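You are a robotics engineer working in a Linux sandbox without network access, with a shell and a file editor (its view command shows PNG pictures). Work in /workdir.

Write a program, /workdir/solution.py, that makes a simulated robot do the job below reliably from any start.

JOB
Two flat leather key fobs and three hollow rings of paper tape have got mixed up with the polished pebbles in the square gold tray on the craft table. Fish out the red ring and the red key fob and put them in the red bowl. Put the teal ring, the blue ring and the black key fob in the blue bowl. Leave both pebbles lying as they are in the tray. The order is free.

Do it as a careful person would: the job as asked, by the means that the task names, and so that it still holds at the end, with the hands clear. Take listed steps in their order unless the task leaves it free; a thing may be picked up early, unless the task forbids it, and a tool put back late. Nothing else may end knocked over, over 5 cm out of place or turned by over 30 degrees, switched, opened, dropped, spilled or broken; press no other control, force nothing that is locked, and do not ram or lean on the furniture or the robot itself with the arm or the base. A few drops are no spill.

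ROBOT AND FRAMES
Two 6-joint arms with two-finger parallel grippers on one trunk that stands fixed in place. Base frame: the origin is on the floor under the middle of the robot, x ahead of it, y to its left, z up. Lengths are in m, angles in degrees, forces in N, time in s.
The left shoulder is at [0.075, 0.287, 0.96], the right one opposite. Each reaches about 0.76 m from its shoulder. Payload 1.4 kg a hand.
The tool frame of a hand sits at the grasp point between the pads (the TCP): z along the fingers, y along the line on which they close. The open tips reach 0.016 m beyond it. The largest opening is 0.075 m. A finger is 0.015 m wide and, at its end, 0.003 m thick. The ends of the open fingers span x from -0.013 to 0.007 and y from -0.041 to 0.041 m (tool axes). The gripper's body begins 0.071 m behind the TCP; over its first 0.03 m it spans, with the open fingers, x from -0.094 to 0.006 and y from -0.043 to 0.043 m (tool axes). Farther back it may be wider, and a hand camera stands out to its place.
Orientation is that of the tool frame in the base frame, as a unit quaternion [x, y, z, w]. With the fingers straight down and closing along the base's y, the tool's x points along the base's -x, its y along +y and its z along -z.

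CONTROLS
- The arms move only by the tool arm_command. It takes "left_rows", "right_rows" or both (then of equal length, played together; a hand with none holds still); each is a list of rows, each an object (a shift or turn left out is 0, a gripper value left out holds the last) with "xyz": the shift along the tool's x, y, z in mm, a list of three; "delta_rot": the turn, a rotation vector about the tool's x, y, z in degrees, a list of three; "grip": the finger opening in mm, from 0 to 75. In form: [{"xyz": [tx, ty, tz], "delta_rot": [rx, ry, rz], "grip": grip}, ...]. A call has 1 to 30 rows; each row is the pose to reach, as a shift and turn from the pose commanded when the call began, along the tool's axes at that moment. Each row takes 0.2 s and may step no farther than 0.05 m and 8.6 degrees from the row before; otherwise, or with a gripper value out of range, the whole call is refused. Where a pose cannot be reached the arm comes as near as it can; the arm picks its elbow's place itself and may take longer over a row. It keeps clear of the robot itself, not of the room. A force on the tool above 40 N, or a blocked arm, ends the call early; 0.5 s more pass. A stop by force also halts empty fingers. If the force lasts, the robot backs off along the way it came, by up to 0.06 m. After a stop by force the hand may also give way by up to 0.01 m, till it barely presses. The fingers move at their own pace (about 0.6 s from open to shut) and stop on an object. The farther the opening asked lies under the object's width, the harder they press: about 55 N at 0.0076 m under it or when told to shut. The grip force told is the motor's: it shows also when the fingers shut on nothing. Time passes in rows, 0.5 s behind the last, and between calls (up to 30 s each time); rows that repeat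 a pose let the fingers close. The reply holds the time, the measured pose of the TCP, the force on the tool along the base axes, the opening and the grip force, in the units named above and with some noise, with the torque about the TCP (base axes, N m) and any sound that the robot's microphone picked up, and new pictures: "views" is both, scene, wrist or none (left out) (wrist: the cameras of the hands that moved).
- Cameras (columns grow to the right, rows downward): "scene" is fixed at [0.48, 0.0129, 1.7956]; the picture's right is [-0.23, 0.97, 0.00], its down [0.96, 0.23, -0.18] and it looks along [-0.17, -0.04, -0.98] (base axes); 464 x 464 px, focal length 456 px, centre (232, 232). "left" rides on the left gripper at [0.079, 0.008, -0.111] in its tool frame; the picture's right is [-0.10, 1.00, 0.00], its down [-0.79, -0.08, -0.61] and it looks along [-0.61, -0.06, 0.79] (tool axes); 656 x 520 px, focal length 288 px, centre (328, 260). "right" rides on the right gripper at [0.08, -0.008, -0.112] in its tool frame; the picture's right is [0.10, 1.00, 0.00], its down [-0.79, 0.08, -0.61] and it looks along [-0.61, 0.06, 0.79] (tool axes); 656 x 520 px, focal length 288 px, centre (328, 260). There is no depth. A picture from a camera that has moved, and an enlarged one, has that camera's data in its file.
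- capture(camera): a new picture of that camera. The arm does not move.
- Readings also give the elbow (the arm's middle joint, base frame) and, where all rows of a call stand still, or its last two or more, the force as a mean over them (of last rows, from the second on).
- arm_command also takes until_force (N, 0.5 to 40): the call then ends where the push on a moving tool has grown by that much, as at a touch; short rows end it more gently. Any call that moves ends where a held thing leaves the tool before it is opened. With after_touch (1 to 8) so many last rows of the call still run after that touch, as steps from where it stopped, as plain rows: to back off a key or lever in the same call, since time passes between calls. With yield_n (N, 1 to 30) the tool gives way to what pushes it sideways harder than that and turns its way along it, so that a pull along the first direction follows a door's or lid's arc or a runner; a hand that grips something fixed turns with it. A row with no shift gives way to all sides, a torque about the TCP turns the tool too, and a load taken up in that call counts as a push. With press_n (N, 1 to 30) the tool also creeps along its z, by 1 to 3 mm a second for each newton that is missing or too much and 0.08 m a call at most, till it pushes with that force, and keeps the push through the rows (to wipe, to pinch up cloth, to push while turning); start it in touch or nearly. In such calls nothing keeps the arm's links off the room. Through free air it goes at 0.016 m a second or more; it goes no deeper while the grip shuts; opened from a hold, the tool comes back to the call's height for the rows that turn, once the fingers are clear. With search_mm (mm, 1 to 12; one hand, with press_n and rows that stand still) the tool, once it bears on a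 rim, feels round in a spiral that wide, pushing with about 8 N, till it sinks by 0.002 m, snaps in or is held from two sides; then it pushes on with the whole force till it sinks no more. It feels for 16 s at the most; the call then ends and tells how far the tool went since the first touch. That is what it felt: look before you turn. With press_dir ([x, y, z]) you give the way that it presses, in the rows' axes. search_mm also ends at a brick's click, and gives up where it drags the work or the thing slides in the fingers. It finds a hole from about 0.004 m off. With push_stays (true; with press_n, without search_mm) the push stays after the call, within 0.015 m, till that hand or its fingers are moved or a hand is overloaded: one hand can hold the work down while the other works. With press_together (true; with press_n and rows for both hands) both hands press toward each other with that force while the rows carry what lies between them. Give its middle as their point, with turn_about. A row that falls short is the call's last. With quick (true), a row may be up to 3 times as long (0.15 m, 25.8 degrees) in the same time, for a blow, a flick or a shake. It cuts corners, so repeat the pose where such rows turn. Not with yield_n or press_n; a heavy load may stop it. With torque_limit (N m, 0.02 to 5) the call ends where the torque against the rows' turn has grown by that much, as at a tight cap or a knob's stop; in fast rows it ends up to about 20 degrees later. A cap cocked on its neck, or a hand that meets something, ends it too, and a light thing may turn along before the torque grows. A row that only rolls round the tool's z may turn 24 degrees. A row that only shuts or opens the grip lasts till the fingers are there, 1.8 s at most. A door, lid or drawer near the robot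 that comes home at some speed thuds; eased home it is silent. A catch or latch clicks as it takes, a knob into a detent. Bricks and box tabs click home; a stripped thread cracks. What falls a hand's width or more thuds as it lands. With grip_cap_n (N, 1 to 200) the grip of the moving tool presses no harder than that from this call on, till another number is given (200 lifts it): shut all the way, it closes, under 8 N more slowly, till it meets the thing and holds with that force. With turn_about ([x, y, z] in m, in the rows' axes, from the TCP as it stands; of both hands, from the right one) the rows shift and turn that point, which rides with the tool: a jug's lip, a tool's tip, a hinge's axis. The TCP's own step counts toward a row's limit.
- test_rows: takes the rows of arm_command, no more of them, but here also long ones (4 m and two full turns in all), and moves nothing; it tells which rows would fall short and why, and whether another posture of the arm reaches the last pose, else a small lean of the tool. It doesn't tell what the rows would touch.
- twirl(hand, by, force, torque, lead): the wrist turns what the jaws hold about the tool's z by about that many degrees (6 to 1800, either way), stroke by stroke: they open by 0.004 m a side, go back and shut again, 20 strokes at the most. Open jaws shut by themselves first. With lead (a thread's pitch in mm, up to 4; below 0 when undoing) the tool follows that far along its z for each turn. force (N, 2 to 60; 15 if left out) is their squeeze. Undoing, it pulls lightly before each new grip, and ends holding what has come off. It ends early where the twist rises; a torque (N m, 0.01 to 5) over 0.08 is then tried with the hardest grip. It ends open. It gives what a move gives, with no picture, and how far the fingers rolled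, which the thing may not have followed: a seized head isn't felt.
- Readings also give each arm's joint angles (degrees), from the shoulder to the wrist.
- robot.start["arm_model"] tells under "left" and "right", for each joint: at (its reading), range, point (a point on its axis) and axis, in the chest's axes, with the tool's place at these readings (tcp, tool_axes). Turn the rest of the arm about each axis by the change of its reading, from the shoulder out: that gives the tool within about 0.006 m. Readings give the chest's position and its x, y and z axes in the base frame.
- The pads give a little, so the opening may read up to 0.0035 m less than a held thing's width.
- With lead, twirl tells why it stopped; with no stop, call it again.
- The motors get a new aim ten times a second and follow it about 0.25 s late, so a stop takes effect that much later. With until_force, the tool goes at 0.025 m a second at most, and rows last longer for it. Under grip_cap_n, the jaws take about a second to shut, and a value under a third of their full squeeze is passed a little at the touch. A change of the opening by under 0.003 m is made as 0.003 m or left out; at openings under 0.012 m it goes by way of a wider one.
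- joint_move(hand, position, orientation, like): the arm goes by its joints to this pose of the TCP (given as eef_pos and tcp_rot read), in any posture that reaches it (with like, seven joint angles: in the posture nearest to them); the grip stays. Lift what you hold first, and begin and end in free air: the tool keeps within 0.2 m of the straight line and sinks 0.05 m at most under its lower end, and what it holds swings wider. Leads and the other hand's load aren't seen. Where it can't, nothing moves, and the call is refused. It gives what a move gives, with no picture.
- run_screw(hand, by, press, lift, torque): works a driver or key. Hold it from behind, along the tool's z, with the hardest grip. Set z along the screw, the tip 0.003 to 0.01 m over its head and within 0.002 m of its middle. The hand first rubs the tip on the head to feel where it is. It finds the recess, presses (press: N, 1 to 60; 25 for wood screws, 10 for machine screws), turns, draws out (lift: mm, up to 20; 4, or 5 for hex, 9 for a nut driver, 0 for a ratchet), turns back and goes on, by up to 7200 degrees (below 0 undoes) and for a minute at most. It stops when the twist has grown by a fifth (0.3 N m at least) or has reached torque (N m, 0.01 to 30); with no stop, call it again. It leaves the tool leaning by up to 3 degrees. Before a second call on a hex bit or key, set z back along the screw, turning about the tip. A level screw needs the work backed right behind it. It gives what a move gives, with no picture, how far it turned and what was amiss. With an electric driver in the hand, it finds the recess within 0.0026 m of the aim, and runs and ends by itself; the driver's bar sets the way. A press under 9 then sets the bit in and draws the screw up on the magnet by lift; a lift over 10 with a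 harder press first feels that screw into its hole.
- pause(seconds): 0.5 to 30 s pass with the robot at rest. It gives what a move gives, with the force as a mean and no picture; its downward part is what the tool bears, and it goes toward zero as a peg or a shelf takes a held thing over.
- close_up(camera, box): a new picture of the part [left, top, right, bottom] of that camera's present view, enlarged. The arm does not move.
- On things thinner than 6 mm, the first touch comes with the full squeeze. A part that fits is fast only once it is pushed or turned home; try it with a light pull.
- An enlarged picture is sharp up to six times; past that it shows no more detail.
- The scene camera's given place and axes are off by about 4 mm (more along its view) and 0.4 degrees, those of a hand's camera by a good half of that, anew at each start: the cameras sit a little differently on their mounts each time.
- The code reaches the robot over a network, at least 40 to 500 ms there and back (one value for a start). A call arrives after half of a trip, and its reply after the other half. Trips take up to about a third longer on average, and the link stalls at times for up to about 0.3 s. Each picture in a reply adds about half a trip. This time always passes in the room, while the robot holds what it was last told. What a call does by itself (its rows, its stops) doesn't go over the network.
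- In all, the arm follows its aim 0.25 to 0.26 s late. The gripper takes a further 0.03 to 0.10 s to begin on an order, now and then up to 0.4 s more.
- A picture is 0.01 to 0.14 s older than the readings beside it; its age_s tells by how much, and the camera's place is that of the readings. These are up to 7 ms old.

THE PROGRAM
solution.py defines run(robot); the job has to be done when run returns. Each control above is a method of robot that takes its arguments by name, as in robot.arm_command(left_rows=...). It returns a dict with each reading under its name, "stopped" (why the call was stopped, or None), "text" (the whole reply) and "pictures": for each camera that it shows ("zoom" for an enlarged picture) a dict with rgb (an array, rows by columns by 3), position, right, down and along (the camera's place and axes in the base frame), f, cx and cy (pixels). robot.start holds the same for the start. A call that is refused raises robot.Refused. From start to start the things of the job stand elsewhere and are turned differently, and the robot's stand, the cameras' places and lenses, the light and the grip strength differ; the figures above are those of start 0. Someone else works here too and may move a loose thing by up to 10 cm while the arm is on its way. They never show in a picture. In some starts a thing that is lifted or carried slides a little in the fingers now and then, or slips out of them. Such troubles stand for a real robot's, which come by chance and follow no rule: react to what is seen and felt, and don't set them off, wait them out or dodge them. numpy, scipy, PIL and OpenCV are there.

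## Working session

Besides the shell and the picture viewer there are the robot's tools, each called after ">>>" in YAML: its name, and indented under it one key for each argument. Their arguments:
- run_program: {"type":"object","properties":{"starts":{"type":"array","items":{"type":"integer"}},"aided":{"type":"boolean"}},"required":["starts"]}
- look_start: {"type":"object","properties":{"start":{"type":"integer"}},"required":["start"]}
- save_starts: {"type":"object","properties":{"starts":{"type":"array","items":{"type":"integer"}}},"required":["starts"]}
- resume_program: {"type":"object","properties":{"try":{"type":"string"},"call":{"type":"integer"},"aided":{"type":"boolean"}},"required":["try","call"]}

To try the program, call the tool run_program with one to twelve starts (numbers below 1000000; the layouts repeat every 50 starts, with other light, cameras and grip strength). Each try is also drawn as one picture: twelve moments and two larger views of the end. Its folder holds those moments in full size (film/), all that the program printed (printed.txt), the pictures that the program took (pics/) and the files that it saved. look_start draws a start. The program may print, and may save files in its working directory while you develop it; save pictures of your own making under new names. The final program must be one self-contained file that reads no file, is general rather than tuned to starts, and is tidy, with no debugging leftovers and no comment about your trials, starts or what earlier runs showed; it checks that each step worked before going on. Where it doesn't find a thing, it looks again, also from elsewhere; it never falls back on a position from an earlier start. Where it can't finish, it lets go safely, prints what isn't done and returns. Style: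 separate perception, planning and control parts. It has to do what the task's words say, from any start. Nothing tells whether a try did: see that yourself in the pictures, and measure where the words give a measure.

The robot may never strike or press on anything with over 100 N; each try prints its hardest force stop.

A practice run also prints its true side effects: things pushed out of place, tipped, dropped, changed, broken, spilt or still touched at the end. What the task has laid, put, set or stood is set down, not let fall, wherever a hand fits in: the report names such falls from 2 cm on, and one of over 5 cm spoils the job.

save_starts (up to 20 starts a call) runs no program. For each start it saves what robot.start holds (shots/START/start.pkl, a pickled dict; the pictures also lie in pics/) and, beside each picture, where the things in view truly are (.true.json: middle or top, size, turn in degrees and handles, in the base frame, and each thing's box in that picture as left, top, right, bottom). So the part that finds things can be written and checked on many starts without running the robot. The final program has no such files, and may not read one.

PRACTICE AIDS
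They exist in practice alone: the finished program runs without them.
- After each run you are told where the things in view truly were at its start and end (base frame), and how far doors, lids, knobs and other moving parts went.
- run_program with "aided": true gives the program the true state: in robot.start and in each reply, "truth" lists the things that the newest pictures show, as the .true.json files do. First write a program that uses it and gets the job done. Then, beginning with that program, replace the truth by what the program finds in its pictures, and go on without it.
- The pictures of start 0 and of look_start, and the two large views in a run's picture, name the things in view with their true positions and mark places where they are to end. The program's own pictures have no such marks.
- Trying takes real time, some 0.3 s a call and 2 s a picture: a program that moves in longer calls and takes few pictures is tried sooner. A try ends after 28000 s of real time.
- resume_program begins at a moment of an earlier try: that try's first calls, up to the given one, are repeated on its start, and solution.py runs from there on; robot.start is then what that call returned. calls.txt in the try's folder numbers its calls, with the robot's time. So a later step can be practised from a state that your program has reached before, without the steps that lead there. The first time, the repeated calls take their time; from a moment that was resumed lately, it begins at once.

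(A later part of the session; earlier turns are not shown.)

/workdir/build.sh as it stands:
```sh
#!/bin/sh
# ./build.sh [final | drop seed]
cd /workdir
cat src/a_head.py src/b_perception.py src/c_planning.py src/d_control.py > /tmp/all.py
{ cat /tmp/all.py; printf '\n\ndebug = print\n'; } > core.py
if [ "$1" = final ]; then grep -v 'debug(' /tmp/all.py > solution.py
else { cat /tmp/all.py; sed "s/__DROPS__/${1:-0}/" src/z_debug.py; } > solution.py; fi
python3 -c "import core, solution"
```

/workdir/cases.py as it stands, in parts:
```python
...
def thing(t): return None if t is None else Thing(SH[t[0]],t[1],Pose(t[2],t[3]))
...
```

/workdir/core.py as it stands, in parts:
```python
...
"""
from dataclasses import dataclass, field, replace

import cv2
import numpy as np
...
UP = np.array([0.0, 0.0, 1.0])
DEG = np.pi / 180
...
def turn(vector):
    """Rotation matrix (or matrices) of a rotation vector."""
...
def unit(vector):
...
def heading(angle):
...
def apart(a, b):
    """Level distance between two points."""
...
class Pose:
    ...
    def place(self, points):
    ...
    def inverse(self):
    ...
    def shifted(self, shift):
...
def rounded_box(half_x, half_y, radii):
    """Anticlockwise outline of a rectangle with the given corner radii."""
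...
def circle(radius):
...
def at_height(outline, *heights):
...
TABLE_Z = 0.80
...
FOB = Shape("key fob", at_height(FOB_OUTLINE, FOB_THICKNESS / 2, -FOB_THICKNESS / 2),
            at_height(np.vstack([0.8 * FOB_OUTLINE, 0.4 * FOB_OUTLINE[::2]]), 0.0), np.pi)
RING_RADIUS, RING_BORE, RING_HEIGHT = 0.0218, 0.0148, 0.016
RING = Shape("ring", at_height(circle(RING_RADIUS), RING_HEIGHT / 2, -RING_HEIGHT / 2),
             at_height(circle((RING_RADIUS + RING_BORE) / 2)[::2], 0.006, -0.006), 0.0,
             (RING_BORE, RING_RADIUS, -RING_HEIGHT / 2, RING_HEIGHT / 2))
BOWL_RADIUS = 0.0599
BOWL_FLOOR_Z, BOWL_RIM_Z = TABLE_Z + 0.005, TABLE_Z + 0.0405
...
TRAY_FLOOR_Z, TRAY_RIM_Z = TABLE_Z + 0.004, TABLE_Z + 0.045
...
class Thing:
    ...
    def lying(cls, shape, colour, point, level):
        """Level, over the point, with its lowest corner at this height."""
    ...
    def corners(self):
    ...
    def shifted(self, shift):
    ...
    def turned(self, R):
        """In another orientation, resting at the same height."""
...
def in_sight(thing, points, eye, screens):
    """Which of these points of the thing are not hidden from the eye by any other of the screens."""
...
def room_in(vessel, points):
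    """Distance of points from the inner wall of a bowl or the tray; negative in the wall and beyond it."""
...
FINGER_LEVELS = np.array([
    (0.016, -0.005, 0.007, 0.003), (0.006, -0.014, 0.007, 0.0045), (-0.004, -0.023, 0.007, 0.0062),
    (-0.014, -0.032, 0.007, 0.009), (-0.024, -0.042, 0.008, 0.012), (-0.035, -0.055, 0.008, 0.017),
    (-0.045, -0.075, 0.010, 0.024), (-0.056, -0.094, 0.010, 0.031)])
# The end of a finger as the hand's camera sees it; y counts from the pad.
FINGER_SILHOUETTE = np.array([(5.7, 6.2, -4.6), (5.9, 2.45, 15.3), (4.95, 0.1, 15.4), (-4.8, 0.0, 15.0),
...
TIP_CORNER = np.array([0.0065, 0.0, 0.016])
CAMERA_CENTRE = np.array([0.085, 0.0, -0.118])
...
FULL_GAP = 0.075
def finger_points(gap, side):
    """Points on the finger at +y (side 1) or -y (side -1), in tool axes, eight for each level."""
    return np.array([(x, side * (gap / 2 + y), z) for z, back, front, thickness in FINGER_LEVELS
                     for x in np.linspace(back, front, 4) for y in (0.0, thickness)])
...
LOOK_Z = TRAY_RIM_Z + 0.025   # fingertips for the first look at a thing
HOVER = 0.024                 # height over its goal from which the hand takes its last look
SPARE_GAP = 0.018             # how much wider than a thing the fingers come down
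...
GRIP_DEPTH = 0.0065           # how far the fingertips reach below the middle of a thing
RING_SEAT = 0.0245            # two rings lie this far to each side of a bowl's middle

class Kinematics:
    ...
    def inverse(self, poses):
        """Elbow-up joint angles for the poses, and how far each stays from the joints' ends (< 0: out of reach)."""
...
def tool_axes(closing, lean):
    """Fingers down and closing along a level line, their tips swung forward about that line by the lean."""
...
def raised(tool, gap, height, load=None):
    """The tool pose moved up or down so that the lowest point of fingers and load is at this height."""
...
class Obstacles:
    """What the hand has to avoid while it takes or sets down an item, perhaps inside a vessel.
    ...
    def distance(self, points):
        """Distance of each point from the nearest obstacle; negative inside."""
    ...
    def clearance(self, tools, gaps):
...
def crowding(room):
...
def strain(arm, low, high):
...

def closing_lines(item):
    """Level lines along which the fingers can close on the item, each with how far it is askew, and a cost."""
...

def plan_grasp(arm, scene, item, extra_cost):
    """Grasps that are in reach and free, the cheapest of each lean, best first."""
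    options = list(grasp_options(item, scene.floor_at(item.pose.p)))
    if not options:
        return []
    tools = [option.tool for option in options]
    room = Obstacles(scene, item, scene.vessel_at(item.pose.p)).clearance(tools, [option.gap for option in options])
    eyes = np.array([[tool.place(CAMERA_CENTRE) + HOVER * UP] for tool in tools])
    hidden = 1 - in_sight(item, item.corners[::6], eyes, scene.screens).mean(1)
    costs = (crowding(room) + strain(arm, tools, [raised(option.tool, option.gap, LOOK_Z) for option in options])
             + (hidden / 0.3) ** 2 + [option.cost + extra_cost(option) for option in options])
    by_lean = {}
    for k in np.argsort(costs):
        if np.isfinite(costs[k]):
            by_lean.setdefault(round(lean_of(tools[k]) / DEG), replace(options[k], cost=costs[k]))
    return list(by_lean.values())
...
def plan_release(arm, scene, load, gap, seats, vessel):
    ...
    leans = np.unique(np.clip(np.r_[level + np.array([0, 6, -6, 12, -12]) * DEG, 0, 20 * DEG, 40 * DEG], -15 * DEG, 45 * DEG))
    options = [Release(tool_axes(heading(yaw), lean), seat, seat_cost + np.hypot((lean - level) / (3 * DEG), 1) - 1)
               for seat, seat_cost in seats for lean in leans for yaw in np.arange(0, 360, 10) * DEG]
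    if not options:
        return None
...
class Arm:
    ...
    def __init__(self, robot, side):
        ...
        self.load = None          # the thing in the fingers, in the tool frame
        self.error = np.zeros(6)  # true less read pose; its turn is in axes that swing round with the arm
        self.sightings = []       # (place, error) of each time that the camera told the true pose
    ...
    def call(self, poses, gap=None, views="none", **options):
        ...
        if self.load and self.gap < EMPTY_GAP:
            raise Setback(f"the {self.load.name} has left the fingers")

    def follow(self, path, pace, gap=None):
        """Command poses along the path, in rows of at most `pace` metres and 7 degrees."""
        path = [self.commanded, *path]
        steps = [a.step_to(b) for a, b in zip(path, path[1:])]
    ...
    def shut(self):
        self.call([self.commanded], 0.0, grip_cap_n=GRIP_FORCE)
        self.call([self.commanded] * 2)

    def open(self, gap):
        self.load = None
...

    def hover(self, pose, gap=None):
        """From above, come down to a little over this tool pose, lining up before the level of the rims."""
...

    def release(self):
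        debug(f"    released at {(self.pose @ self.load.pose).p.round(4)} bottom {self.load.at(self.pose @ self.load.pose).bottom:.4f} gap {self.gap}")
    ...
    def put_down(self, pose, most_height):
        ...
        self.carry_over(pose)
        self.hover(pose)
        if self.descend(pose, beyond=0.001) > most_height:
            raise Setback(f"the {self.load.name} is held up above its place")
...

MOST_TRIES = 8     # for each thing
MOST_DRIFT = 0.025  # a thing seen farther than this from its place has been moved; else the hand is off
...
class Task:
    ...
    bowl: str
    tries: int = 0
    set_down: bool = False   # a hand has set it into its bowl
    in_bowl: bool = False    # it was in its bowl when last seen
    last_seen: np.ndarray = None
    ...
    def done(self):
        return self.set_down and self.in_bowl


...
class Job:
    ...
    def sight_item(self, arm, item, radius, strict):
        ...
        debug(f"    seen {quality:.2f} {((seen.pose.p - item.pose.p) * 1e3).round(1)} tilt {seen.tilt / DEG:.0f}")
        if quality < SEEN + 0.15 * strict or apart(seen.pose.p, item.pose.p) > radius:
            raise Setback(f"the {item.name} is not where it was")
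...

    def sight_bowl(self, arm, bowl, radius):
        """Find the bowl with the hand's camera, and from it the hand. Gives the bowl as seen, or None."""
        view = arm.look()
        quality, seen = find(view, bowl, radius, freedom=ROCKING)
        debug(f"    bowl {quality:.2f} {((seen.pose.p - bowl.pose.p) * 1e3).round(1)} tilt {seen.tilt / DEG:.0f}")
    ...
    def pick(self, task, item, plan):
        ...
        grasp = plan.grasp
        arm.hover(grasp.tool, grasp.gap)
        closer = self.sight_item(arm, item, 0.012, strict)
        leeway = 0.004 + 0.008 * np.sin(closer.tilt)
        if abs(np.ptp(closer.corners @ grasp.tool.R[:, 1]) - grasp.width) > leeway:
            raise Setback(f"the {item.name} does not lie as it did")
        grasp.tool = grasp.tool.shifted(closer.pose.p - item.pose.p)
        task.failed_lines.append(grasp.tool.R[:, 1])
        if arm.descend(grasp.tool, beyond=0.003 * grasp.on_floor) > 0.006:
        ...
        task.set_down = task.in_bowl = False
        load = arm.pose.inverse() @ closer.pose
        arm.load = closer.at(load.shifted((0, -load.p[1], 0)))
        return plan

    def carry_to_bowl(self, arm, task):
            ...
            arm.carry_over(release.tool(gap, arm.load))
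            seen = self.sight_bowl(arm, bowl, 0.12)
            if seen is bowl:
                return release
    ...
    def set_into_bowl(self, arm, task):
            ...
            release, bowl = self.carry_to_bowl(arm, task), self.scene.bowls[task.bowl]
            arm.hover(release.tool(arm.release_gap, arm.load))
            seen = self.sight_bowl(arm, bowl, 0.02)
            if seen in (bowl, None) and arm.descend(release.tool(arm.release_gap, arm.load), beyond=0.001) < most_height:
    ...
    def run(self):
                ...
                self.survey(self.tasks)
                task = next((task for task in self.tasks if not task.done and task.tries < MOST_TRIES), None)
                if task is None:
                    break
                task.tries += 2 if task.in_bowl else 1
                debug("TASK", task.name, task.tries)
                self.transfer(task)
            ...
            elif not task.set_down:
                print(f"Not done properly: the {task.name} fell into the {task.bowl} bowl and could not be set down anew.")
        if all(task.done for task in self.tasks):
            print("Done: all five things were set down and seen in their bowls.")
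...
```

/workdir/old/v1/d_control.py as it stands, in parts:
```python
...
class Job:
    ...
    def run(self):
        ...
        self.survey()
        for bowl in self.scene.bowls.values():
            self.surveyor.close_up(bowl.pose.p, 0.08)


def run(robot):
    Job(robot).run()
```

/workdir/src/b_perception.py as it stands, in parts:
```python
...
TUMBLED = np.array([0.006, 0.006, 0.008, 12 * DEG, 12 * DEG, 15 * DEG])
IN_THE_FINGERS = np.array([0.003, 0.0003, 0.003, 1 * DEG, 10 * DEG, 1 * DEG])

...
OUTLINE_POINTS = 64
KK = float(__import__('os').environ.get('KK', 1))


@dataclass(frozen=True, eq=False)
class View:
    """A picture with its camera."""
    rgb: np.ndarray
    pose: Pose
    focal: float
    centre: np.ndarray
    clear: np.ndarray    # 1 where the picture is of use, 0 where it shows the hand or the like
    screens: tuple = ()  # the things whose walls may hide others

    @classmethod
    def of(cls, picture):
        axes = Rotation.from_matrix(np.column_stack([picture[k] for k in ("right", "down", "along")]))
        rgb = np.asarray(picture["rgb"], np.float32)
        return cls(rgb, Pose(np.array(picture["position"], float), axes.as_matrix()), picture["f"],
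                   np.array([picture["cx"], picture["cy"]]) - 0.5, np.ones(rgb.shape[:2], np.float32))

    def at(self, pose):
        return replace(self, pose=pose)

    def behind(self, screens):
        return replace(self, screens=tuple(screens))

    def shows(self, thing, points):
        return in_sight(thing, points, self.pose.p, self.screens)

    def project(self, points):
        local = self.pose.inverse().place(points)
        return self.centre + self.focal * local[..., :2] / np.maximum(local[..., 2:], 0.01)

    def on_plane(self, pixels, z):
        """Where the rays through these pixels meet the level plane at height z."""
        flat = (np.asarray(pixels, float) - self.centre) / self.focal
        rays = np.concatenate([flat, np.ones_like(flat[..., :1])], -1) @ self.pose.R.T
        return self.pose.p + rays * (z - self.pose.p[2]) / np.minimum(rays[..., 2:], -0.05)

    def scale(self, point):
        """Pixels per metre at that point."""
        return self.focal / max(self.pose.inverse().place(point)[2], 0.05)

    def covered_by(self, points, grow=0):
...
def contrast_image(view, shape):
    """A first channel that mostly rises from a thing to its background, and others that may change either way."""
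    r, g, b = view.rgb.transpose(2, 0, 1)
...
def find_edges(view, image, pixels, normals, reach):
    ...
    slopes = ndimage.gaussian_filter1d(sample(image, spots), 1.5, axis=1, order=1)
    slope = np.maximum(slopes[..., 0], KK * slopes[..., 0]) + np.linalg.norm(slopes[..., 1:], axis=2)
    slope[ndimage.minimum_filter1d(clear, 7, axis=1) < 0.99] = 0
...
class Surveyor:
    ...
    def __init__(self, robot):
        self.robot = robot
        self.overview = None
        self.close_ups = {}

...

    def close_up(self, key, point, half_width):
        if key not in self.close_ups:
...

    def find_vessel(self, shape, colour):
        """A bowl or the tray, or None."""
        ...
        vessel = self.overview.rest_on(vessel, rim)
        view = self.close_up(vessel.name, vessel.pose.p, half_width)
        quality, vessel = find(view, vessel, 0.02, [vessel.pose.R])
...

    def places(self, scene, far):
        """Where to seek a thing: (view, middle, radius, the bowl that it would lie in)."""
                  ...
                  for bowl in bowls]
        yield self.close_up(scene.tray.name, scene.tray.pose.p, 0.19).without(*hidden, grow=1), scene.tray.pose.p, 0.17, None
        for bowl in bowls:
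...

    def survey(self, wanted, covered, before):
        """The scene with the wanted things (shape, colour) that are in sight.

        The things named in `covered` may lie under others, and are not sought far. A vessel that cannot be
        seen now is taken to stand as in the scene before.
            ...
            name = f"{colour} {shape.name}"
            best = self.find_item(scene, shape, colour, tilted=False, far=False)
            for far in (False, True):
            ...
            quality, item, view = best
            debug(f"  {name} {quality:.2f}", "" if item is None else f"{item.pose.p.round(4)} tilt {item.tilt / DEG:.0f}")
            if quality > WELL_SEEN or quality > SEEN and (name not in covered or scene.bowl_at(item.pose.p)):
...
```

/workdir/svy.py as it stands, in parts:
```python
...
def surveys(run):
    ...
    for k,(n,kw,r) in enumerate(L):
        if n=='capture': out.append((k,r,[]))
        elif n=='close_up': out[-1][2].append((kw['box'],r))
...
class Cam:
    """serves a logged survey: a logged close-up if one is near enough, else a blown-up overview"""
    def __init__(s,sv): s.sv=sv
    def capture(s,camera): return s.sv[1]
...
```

```bash
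cd /workdir && python3 - <<'EOF'
from ed import *
sub(B,"np.maximum(slopes[..., 0], KK * slopes[..., 0])","np.maximum(slopes[..., 0], 0)")
sub(B,"KK = float(__import__('os').environ.get('KK', 1))\n","")
sub(B,'''"""A first channel that mostly rises from a thing to its background, and others that may change either way."""''','''"""A first channel that counts where it rises from a thing to its background, and others that count either way."""''')
EOF
./build.sh; cat > t19.py <<'EOF'
# false positives of the scene search: the true item is masked out
from cases import *; from viz import *; import svy, sys, time
P.debug=lambda *a:None
W=[(FOB,'red'),(RING,'red'),(FOB,'black'),(RING,'teal'),(RING,'blue')]
ims=[]
for spec in sys.argv[2:]:
    run,k=spec.split(':'); sv=svy.surveys(run)[int(k)]
    S=Surveyor(svy.Cam(sv)); sc=S.survey(W,[f'{c} {s.name}' for s,c in W],Scene())
    for shape,colour in W:
        if f'{colour} {shape.name}' not in sc.items: continue
        out=[]
        for tilted,far in ((False,False),(True,False),(True,True)):
            t=time.process_time(); q,it,v=S.find_item(sc,shape,colour,tilted,far)
            out.append(f"{q:.2f} {'' if it is None else it.pose.p[:2].round(2)} {time.process_time()-t:.0f}s")
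            if q>0.58:
                m=v.project(it.pose.p); h=0.05*v.scale(it.pose.p)
                ims.append(overlay(P,v,[it],box=(m[0]-h,m[1]-h,m[0]+h,m[1]+h)).resize((240,240)))
        print(spec,colour,shape.name,*out,sep=' | ',flush=True)
if ims: tile(ims,sys.argv[1],7)
EOF
export OMP_NUM_THREADS=1; timeout 560 python3 t19.py /tmp/o1.png 007_start10:0 > /tmp/a.txt & timeout 560 python3 t19.py /tmp/o2.png 007_start8:8 > /tmp/b.txt; wait; cat /tmp/a.txt /tmp/b.txt
```

```text
007_start10:0 | red | key fob | 0.53 [ 0.65 -0.19] 2s | 0.72 [ 0.66 -0.19] 24s | 0.75 [ 0.67 -0.19] 87s
007_start10:0 | red | ring | 0.54 [ 0.66 -0.18] 0s | 0.62 [ 0.66 -0.18] 9s | 0.66 [ 0.66 -0.18] 26s
007_start10:0 | black | key fob | 0.32 [0.54 0.06] 2s | 0.23 [0.53 0.06] 32s | 0.84 [0.86 0.16] 91s
007_start10:0 | teal | ring | 0.70 [0.68 0.38] 0s | 0.74 [0.68 0.38] 9s | 0.76 [0.68 0.38] 28s
007_start10:0 | blue | ring | 0.00  0s | 0.00  10s | 0.64 [0.67 0.54] 28s
007_start8:8 | red | ring | 0.00  0s | 0.68 [ 0.44 -0.3 ] 7s | 0.68 [ 0.44 -0.3 ] 20s
007_start8:8 | black | key fob | 0.61 [0.45 0.27] 2s | 0.44 [0.56 0.  ] 30s | 0.88 [0.85 0.14] 80s
007_start8:8 | teal | ring | 0.00 [0.45 0.29] 0s | 0.35 [0.64 0.35] 9s | 0.69 [0.67 0.37] 25s
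007_start8:8 | blue | ring | 0.00  0s | 0.56 [0.47 0.26] 9s | 0.66 [0.67 0.53] 26s
```

```bash
cd /workdir && python3 -c "
from PIL import Image
a,b=Image.open('/tmp/o1.png'),Image.open('/tmp/o2.png'); S=Image.new('RGB',(max(a.width,b.width),a.height+b.height)); S.paste(a,(0,0)); S.paste(b,(0,a.height)); S.save('/tmp/o1.png')"
```

```text
(no output)
```

View /tmp/o1.png

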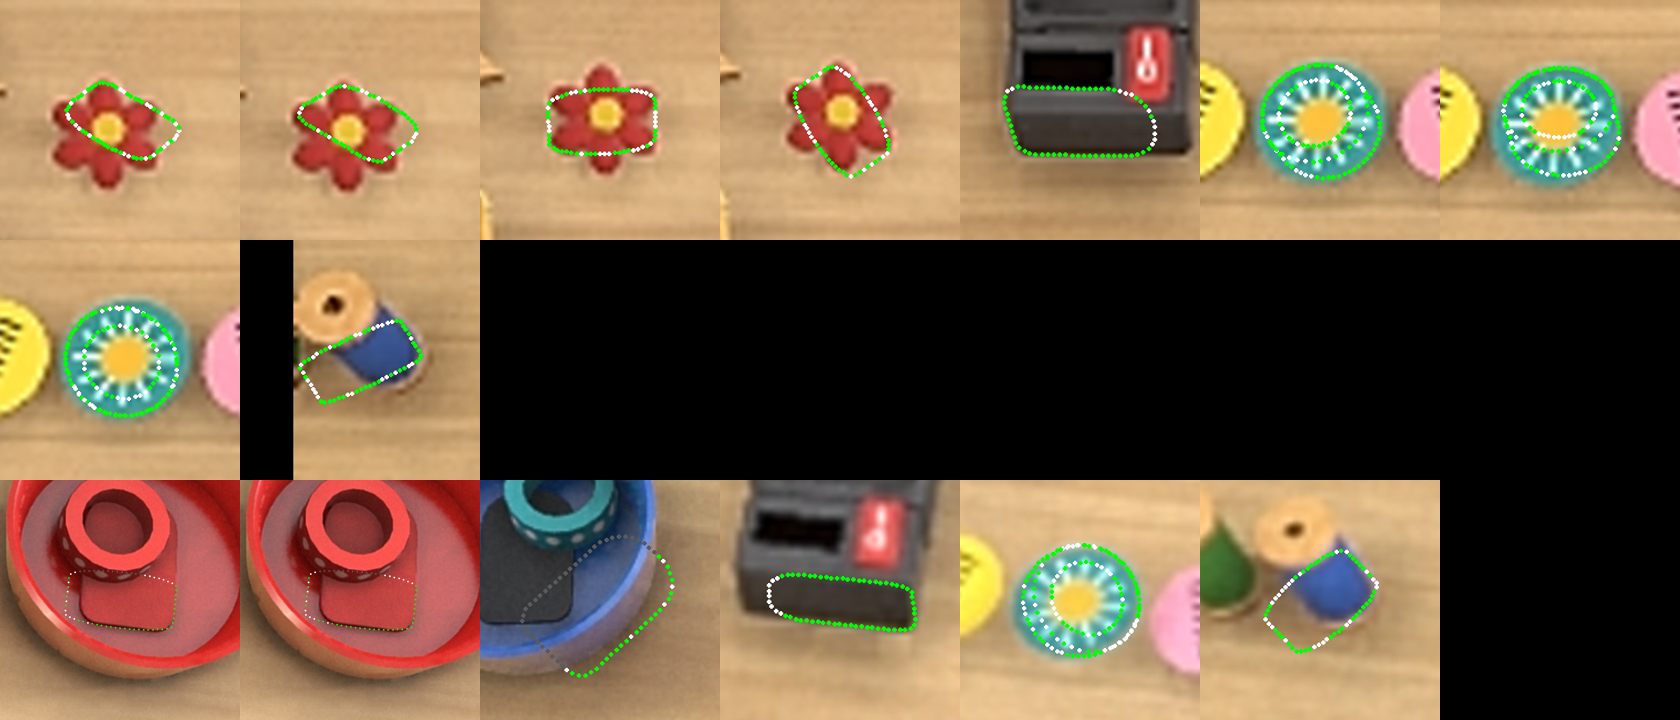

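```bash
cd /workdir && python3 - <<'EOF'
from ed import *
# ---------- survey
sub(B,'''        self.overview = None
''','''        self.at_start = self.overview = View.of(robot.start["pictures"]["scene"])
''')
between(B,"    def places(self, scene, far):","    def survey(self",'''    def patches(self, scene, colour, masked):
        """Where the overview shows the colour in the tray, or on the table where it was not at the start."""
        view = self.overview.without(*masked, grow=1)
        area = view.covered_by(np.r_[scene.tray.pose.p[:2], TABLE_Z] + at_height(rounded_box(0.2, 0.55, [0] * 4), 0.0))
        fresh = area & ~grown(colour_mask(self.at_start, colour), 2) | view.covered_by(scene.tray.corners)
        mask = colour_mask(view, colour) & fresh & (view.clear > 0)
        labels, count = ndimage.label(grown(mask, 2))
        spots = sorted((np.argwhere(mask & (labels == label + 1))[:, ::-1] for label in range(count)), key=len)[::-1]
        return [view.on_plane(pixels.mean(0), TABLE_Z + 0.015) for pixels in spots[:4] if len(pixels) > 20]

    def places(self, scene, colour, tilted):
        """Where to seek a thing of this colour: (view, middle, radius, the bowl that it would lie in)."""
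        alike = [item.corners for item in scene.items.values() if item.colour == colour]
        masked = alike + [np.vstack([bowl.corners, bowl.pose.place(at_height(circle(0.049), TABLE_Z - BOWL_RIM_Z))])
                          for bowl in scene.bowls.values()]
        if not tilted:
            yield self.close_up(scene.tray.pose.p, 0.19).without(*masked, grow=2), scene.tray.pose.p, 0.17, None
        for bowl in scene.bowls.values():
            yield self.close_up(bowl.pose.p).without(*alike, grow=2), bowl.pose.p, 0.04, bowl
        for point in self.patches(scene, colour, masked):
            yield self.close_up(point).without(*masked, grow=2).behind([scene.tray]), point, 0.03, None

    def sightings(self, scene, shape, colour, may_tilt):
        """What looks most like the ring or fob in each place, level first: (quality, thing, view)."""
        for tilted in (False, True)[:1 + may_tilt]:
            for view, middle, radius, bowl in self.places(scene, colour, tilted):
                guess = Thing.lying(shape, colour, middle, scene.floor_at(middle))
                quality, item = (find(view, guess, radius, tilted_orientations(shape), TUMBLED) if tilted
                                 else find(view, guess, radius))
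                item = view.rest_on(item, scene.floor_at(view.rest_on(item, guess.bottom).pose.p))
                if bowl is None or room_in(bowl, item.corners).min() > -0.005:
                    yield quality - 0.05 * tilted, item, view

    def find_item(self, scene, shape, colour, may_tilt):
        """The first good sighting or else the best one; its quality is 0 if there is none."""
        best = (0.0, None, None)
        for sighting in self.sightings(scene, shape, colour, may_tilt):
            best = max(best, sighting, key=lambda option: option[0])
            if best[0] > WELL_SEEN:
                break
        return best

''')
between(B,"    def close_up(self, key","    def find_vessel",'''    def close_up(self, point, half_width=0.085):
        """An enlarged picture of the surroundings of the point; one taken since the last capture serves again."""
        for width, middle, view in self.close_ups:
            if width == half_width and apart(middle, point) < 0.02:
                return view
        size = np.array(self.overview.clear.shape[::-1])
        half = min(half_width * self.overview.scale(point), size.min() / 2)
        middle = np.clip(self.overview.project(point), half, size - half)
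        box = [int(edge) for edge in np.r_[middle - half, middle + half]]
        view = View.of(self.robot.close_up(camera="scene", box=box)["pictures"]["zoom"])
        self.close_ups.append((half_width, point, view))
        return view

''')
s=open(B).read().replace("self.close_ups = {}","self.close_ups = []").replace("self.close_up(vessel.name, vessel.pose.p","self.close_up(vessel.pose.p").replace("self.close_up(scene.tray.name, scene.tray.pose.p","self.close_up(scene.tray.pose.p"); open(B,'w').write(s)
between(B,"            best = self.find_item(scene, shape, colour, tilted=False","            debug(f\"  {name} {quality","            quality, item, view = self.find_item(scene, shape, colour, may_tilt=name not in covered)\n")
sub(B,"may lie under others, and are not sought far.","may lie under others, and are sought briefly.")
sub(B,"IN_THE_FINGERS = np.array([0.003, 0.0003, 0.003, 1 * DEG, 10 * DEG, 1 * DEG])","IN_THE_FINGERS = np.array([0.003, 0.0006, 0.003, 1 * DEG, 10 * DEG, 1 * DEG])")

# ---------- grasps
between(C,"def closing_lines(item):","def plan_grasp(",'''@dataclass
class Pinch:
    """A way for the pads to meet a thing."""
    line: np.ndarray  # level, along which they close
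    tips: np.ndarray  # the point midway between the fingertips
    width: float
    cost: float
    in_bore: bool = False


def pinch_across(item, line, askew, cost=0.0, shift=0.0):
    """The whole item between the pads, which meet it askew by so much, and so far from its middle."""
    width = np.ptp(item.corners @ line)
    tips = item.pose.p + shift * np.cross(line, UP) - (width / 2 * np.tan(askew) + GRIP_DEPTH) * UP
    return Pinch(line, tips, width, cost + (askew / (10 * DEG)) ** 2 + abs(shift) / 0.004)


def fob_pinches(fob):
    """By its long sides, or else by its ends."""
    for axis, cost in ((fob.pose.R[:, 1], 0.0), (fob.pose.R[:, 0], 3.0)):
        askew = np.arcsin(min(abs(axis[2]), 1))
        for sign, shift in product((1, -1), (0.0, 0.008, -0.008)):
            if askew < 40 * DEG:
                yield pinch_across(fob, sign * unit(axis * (1, 1, 0)), askew, cost, shift)


def ring_pinches(ring):
    """From outside; where there is no room for that, by its wall if it lies and by its faces if it stands."""
    axis = ring.pose.R[:, 2]
    for line in map(heading, np.arange(0, 360, 10) * DEG):
        askew = np.arcsin(min(abs(line @ axis), 1))
        if askew < 25 * DEG:
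            yield pinch_across(ring, line, askew)
        if ring.tilt < 20 * DEG:
            for side in (1, -1):
                outward = side * unit(line - (line @ axis) * axis)
                tips = ring.pose.p + (RING_RADIUS - WALL_GRIP / 2) * outward - 0.001 * UP
                yield Pinch(line, tips, WALL_GRIP, 5 + (ring.tilt / (10 * DEG)) ** 2, in_bore=True)
    if ring.tilt > 55 * DEG:
        for line in np.outer((1, -1), unit(axis * (1, 1, 0))):
            yield Pinch(line, ring.pose.p + 0.004 * UP, np.ptp(ring.corners @ line), 3 + 9 * abs(axis[2]))


def grasp_options(item, floor):
    pinches, best_lean = (ring_pinches, 15 * DEG) if item.shape is RING else (fob_pinches, 5 * DEG)
    for pinch, lean in product(pinches(item), np.arange(-6, 46, 3) * DEG):
        lead = 0.0098 - 0.0135 * lean if pinch.in_bore else 0.005  # of the tips' corner; in a bore it centres the finger
        corner = np.r_[pinch.tips[:2], max(pinch.tips[2], floor)] - lead * np.cross(pinch.line, UP)
        R = tool_axes(pinch.line, lean)
        tool = raised(Pose(corner - R @ TIP_CORNER, R), pinch.width, corner[2])
        for spare, cost in ((SPARE_GAP, 0.0), (0.55 * SPARE_GAP, 2.0)):
            yield Grasp(tool, pinch.width, min(pinch.width + spare, FULL_GAP), pinch.tips[2] < floor - 0.002,
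                        pinch.cost + cost + abs(lean - best_lean) / (10 * DEG))


''')
sub(A,"from dataclasses import dataclass, field, replace\n","from dataclasses import dataclass, field, replace\nfrom itertools import product\n")
sub(C,"RING_SEAT = 0.0245 ","WALL_GRIP = 0.011             # opening at which flat pads hold a ring's round wall\nRING_SEAT = 0.0245 ")
sub(C,'''    options = [Release(tool_axes(heading(yaw), lean), seat, seat_cost + np.hypot((lean - level) / (3 * DEG), 1) - 1)
               for seat, seat_cost in seats for lean in leans for yaw in np.arange(0, 360, 10) * DEG]
''','''    tilts = [load.turned(tool_axes(heading(0), lean) @ load.pose.R).tilt for lean in leans]
    options = [Release(tool_axes(heading(yaw), lean), seat, seat_cost + 2 * np.log1p((tilt / (6 * DEG)) ** 2))
               for seat, seat_cost in seats for lean, tilt in zip(leans, tilts) for yaw in np.arange(0, 360, 10) * DEG]
''')

# ---------- control
sub(D,'''        self.error = np.zeros(6) ''','''        self.held_gap = FULL_GAP  # the opening at which it was taken
        self.error = np.zeros(6) ''')
sub(D,'''            raise Setback(f"the {self.load.name} has left the fingers")
''','''            raise Setback(f"the {self.load.name} has left the fingers")
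        if self.load and self.gap > self.held_gap + 0.001:
            self.held_gap = FULL_GAP
            raise Setback(f"something besides the {self.load.name} is prying the fingers apart")
''')
sub(D,'''        self.call([self.commanded] * 2)
''','''        self.call([self.commanded] * 2)
        self.held_gap = self.gap
''')
between(D,"    def hover(self","    def release(self",'''    def line_up(self, pose, rim, tolerance, gap=None):
        """Come to above this tool pose, with fingers and load just over the height of a rim."""
        self.approach(raised(pose, gap or self.gap, rim + 0.009, self.load), tolerance, gap)

    def hover(self, pose, rim, gap=None):
        """From above, come down past a rim to a little over this tool pose."""
        self.line_up(pose, rim, 0.003, gap)
        self.approach(pose.shifted(HOVER * UP), 0.003)

''')
sub(D,"        self.hover(pose)\n","        self.hover(pose, TRAY_RIM_Z)\n")
sub(D,"arm.hover(grasp.tool, grasp.gap)","arm.hover(grasp.tool, TRAY_RIM_Z, grasp.gap)")
sub(D,"arm.hover(release.tool(arm.release_gap, arm.load))","arm.hover(release.tool(arm.release_gap, arm.load), BOWL_RIM_Z)")
sub(D,'''            seen = self.sight_bowl(arm, bowl, 0.12)
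''','''            arm.line_up(release.tool(gap, arm.load), BOWL_RIM_Z, 0.01)
            seen = self.sight_bowl(arm, arm.look(), bowl, 0.12)
''')
sub(D,"self.sight_bowl(arm, bowl, 0.02)","self.sight_bowl(arm, arm.look(), bowl, 0.02)")
sub(D,'''    def sight_bowl(self, arm, bowl, radius):
        """Find the bowl with the hand's camera, and from it the hand. Gives the bowl as seen, or None."""
        view = arm.look()
''','''    def sight_bowl(self, arm, view, bowl, radius):
        """Find the bowl in a picture of the hand's camera, and from it the hand. Gives the bowl as seen, or None."""
''')
sub(D,'''        if quality < SEEN + 0.15 * strict or''','''        for bowl in self.scene.bowls.values():
            # What lies in or behind a bowl is hard to make out; then the bowl tells where the hand is.
            if quality < WELL_SEEN and apart(bowl.pose.p, item.pose.p) < BOWL_RADIUS + 0.035:
                if self.sight_bowl(arm, view, bowl, radius) is bowl:
                    return item
        if quality < SEEN + 0.15 * strict or''')
sub(D,"        if abs(np.ptp(closer.corners @ grasp.tool.R[:, 1]) - grasp.width) > leeway:","        if abs(np.ptp(closer.corners @ line) - np.ptp(item.corners @ line)) > leeway:")
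sub(D,"        leeway = 0.004 + 0.008 * np.sin(closer.tilt)\n","        line, leeway = grasp.tool.R[:, 1], 0.004 + 0.008 * np.sin(closer.tilt)\n")
sub(D,"task.failed_lines.append(grasp.tool.R[:, 1])","task.failed_lines.append(line)")
sub(D,'''        load = arm.pose.inverse() @ closer.pose
        arm.load = closer.at(load.shifted((0, -load.p[1], 0)))
''','''        arm.load = closer.at(arm.pose.inverse() @ closer.pose.shifted((arm.pose.p - grasp.tool.p) @ line * line))
''')
sub(D,'''    tries: int = 0
''','''    tries: int = 0
    regrips: int = 0         # tries to take it up again after it has slipped into its bowl
''')
sub(D,"        return self.set_down and self.in_bowl\n","        return self.in_bowl and (self.set_down or self.regrips >= 2)\n")
sub(D,'''                task = next((task for task in self.tasks if not task.done and task.tries < MOST_TRIES), None)
                if task is None:
                    break
                task.tries += 2 if task.in_bowl else 1
''','''                undone = [task for task in self.tasks if not task.done and task.tries < MOST_TRIES]
                if not undone:
                    break
                task = min(undone, key=lambda option: option.tries // 3)  # a stubborn one waits till the others are gone
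                task.regrips += task.in_bowl
                task.tries += not task.in_bowl
''')
sub(D,'''Not done properly: the {task.name} fell into the {task.bowl} bowl and could not be set down anew.")
        if all(task.done for task in self.tasks):''','''The {task.name} is in the {task.bowl} bowl, but it slipped in and could not be set down anew.")
        if all(task.in_bowl and task.set_down for task in self.tasks):''')
sub(D,"MOST_TRIES = 8     #","MOST_TRIES = 9     #")
EOF
./build.sh; sed -i 's/def __init__(s,sv): s.sv=sv/def __init__(s,sv): s.sv=sv; s.start=sv[3]/; s/out.append((k,r,\[\]))/out.append((k,r,[],L[0][2]))/' svy.py
python3 t16.py /tmp/o1.png '007_start10:122:red key fob' '007_start10:356:red key fob,black key fob,teal ring' '007_start8:224:red key fob,black key fob,red ring' '007_start9:32,89' 2>&1 | grep -v -e bowl -e tray; python3 -c "
import svy
for r in ('006_start5','006_start7'): print([s[0] for s in svy.surveys(r)])"
```

```text
== 007_start10 122
  red ring 0.61 [ 0.528 -0.159  0.822] tilt 86
  teal ring 0.96 [0.531 0.059 0.812] tilt 0
  blue ring 0.97 [0.416 0.004 0.812] tilt 0
  red key fob 0.98 [ 0.498 -0.224  0.807] tilt 0
  black key fob 1.00 [0.461 0.069 0.806] tilt 0
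  pebbles [array([0.571, 0.007]), array([0.495, 0.007])]
cpu 5.1
== 007_start10 356
  red ring 0.62 [ 0.528 -0.159  0.822] tilt 86
  teal ring 0.74 [0.561 0.302 0.813] tilt 0
  blue ring 0.68 [0.534 0.274 0.828] tilt 56
  red key fob 0.97 [ 0.498 -0.224  0.807] tilt 0
  black key fob 0.58 [0.52  0.291 0.807] tilt 0
  pebbles [array([0.572, 0.007]), array([0.496, 0.008])]
cpu 8.1
== 007_start8 224
  red ring 0.95 [ 0.481 -0.3    0.813] tilt 0
  teal ring 0.89 [0.492 0.29  0.816] tilt 8
  blue ring 0.97 [0.412 0.    0.812] tilt 0
  red key fob 0.45 [ 0.457 -0.3    0.807] tilt 0
  black key fob 0.91 [0.466 0.302 0.807] tilt 0
  pebbles [array([0.568, 0.002]), array([0.49 , 0.003])]
cpu 5.2
== 007_start9 32
  red ring 1.00 [ 0.469 -0.057  0.812] tilt 0
  teal ring 0.89 [0.469 0.048 0.812] tilt 0
  blue ring 1.00 [ 0.354 -0.007  0.812] tilt 0
  red key fob 0.84 [ 0.425 -0.197  0.805] tilt 8
  black key fob 1.00 [0.399 0.058 0.806] tilt 0
  pebbles [array([ 0.434, -0.006]), array([ 0.51 , -0.003])]
cpu 13.8
== 007_start9 89
  red ring 0.92 [ 0.471 -0.117  0.812] tilt 0
  teal ring 0.88 [0.469 0.048 0.812] tilt 0
  blue ring 1.00 [ 0.354 -0.007  0.812] tilt 0
  red key fob 1.00 [ 0.429 -0.305  0.807] tilt 0
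  black key fob 1.00 [0.399 0.058 0.806] tilt 0
  pebbles [array([ 0.435, -0.006]), array([ 0.51 , -0.004])]
cpu 1.8
[3, 29, 47, 76, 101, 125, 149, 173, 206, 246, 261, 292, 330, 366]
[3, 33, 54, 75, 112, 152, 164, 204, 233, 270]
```

```bash
cd /workdir && cat > t20.py <<'EOF'
# planner coverage for things lying anywhere in the tray
from cases import *; import svy, sys, time
from lg import load
P.debug=lambda *a:None
run=sys.argv[1]; N=int(sys.argv[2]); rng=np.random.default_rng(1)
sv=svy.surveys(run)[0]; cam=svy.Cam(sv); job=Job(cam); job.survey(job.tasks); base=job.scene; print('tray',base.tray.pose.p)
for task in job.tasks:
    bad=[];costs=[];t=time.process_time(); kinds=0; det=0
    home=base.items[task.name]
    earlier=[k.name for k in job.tasks[:job.tasks.index(task)]]
    while len(costs)+len(bad)<N:
        sc=Scene(base.tray,dict(base.bowls),{n:i for n,i in base.items.items() if n not in earlier},pebbles=base.pebbles); job.scene=sc
        d=rng.uniform(-.1,.1,2)
        if np.linalg.norm(d)>0.1: continue
        it=home.at(Pose(home.pose.p+np.r_[d,0],turn(rng.uniform(0,6.3)*UP)))
        if Obstacles(sc,it,sc.tray).distance(it.corners).min()<-0.001 or Obstacles(sc,it,sc.tray).distance(it.pose.p[None]).min()<0.012: continue
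        sc.items[it.name]=it
        arms=sorted(job.arms,key=lambda a:apart(a.kinematics.shoulder,sc.bowls[task.bowl].pose.p))
        try:
            pl=job.plan(task,it,arms); costs.append(pl.cost); kinds+=pl.grasp.width<0.02; det+=not pl.direct
        except Setback: bad.append((*(it.pose.p-sc.tray.pose.p)[:2].round(3),round(np.degrees(np.arctan2(it.pose.R[1,0],it.pose.R[0,0]))%180)))
    print(task.name,'none',len(bad),'wall',kinds,'detour',det,'cost',np.quantile(costs,[.5,.9,1]).round(1),'cpu',round((time.process_time()-t)/N,1),[tuple(float(x) for x in b) for b in bad],flush=True)
EOF
export OMP_NUM_THREADS=1; timeout 550 python3 t20.py 007_start9 40 > /tmp/a.txt 2>&1 & timeout 550 python3 t20.py 007_start10 40 > /tmp/b.txt 2>&1; wait; cat /tmp/a.txt /tmp/b.txt
```

```text
tray [ 0.419 -0.007  0.845]
red key fob none 0 wall 0 detour 0 cost [ 4.7 14.3 32.4] cpu 1.1 []
red ring none 0 wall 3 detour 0 cost [0.3 4.5 5.5] cpu 3.9 []
black key fob none 0 wall 0 detour 0 cost [ 2.5  8.9 19.3] cpu 1.0 []
tray [0.481 0.004 0.845]
red key fob none 0 wall 0 detour 0 cost [ 4.5 18.7 30.4] cpu 1.0 []
red ring none 0 wall 7 detour 0 cost [0.9 5.6 6.5] cpu 3.9 []
black key fob none 2 wall 0 detour 1 cost [ 2.4 10.3 19.4] cpu 1.0 [(0.066, 0.089, 160.0), (0.012, 0.047, 105.0)]
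teal ring none 0 wall 3 detour 0 cost [2.1 6.8 7.5] cpu 6.3 []
```

```bash
cd /workdir && python3 - <<'EOF'
from ed import *
sub(A,'''# The end of a finger as the hand's''','''FINGER_POINTS = np.array([(x, y, z) for z, back, front, thickness in FINGER_LEVELS
                          for x in np.linspace(back, front, 4) for y in (0.0, thickness)])
# The end of a finger as the hand's''')
s=open(A).read(); i=s.index("    return np.array([(x, side * (gap / 2 + y), z)"); open(A,'w').write(s[:i]+"    return (FINGER_POINTS + (0, gap / 2, 0)) * (1, side, 1)\n")
between(C,"    options = list(grasp_options(item","    by_lean = {}",'''    options = list(grasp_options(item, scene.floor_at(item.pose.p)))
    obstacles = Obstacles(scene, item, scene.vessel_at(item.pose.p))
    rooms = obstacles.clearance([option.tool for option in options], [option.gap for option in options])
    options = [replace(option, cost=option.cost + cost + extra_cost(option))
               for option, cost in zip(options, crowding(rooms)) if np.isfinite(cost)]
    if not options:
        return []
    tools = [option.tool for option in options]
    eyes = np.array([[tool.place(CAMERA_CENTRE) + HOVER * UP] for tool in tools])
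    hidden = 1 - in_sight(item, item.corners[::6], eyes, scene.screens).mean(1)
    costs = (strain(arm, tools, [raised(option.tool, option.gap, LOOK_Z) for option in options])
             + (hidden / 0.3) ** 2 + [option.cost for option in options])
''')
sub(C,"            if askew < 40 * DEG:\n","            if askew < 46 * DEG:\n")
EOF
./build.sh; cat > t21.py <<'EOF'
from cases import *; import svy, cProfile, pstats
P.debug=lambda *a:None
job=Job(svy.Cam(svy.surveys('007_start9')[0])); job.survey(job.tasks); task=job.tasks[1]
cProfile.run("job.plan(task,job.scene.items[task.name],job.arms[::-1])",'/tmp/prof'); pstats.Stats('/tmp/prof').sort_stats('cumtime').print_stats(18)
EOF
OMP_NUM_THREADS=1 python3 t21.py | cut -c1-130 | tail -26
```

```text
         940218 function calls (940216 primitive calls) in 2.399 seconds

   Ordered by: cumulative time
   List reduced from 242 to 18 due to restriction <18>

   ncalls  tottime  percall  cumtime  percall filename:lineno(function)
        1    0.000    0.000    2.408    2.408 {built-in method builtins.exec}
        1    0.000    0.000    2.408    2.408 <string>:1(<module>)
        1    0.001    0.001    2.408    2.408 /workdir/core.py:1409(plan)
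        1    0.024    0.024    2.228    2.228 /workdir/core.py:970(plan_grasp)
        2    0.008    0.004    1.050    0.525 /workdir/core.py:885(clearance)
        2    0.450    0.225    0.956    0.478 /workdir/core.py:873(distance)
        2    0.004    0.002    0.728    0.364 /workdir/core.py:898(strain)
     6300    0.570    0.000    0.570    0.000 {method 'reduce' of 'numpy.ufunc' objects}
       41    0.000    0.000    0.494    0.012 {method 'max' of 'numpy.ndarray' objects}
        2    0.046    0.023    0.481    0.241 /workdir/core.py:807(inverse)
     3889    0.019    0.000    0.280    0.000 /workdir/core.py:958(grasp_options)
       42    0.173    0.004    0.257    0.006 /workdir/core.py:794(forward)
     7264    0.010    0.000    0.243    0.000 /workdir/core.py:1117(as_read)
        1    0.000    0.000    0.178    0.178 /workdir/core.py:1400(release_in_bowl)
        1    0.002    0.002    0.178    0.178 /workdir/core.py:1029(plan_release)
     5864    0.010    0.000    0.165    0.000 /workdir/core.py:856(raised)
```

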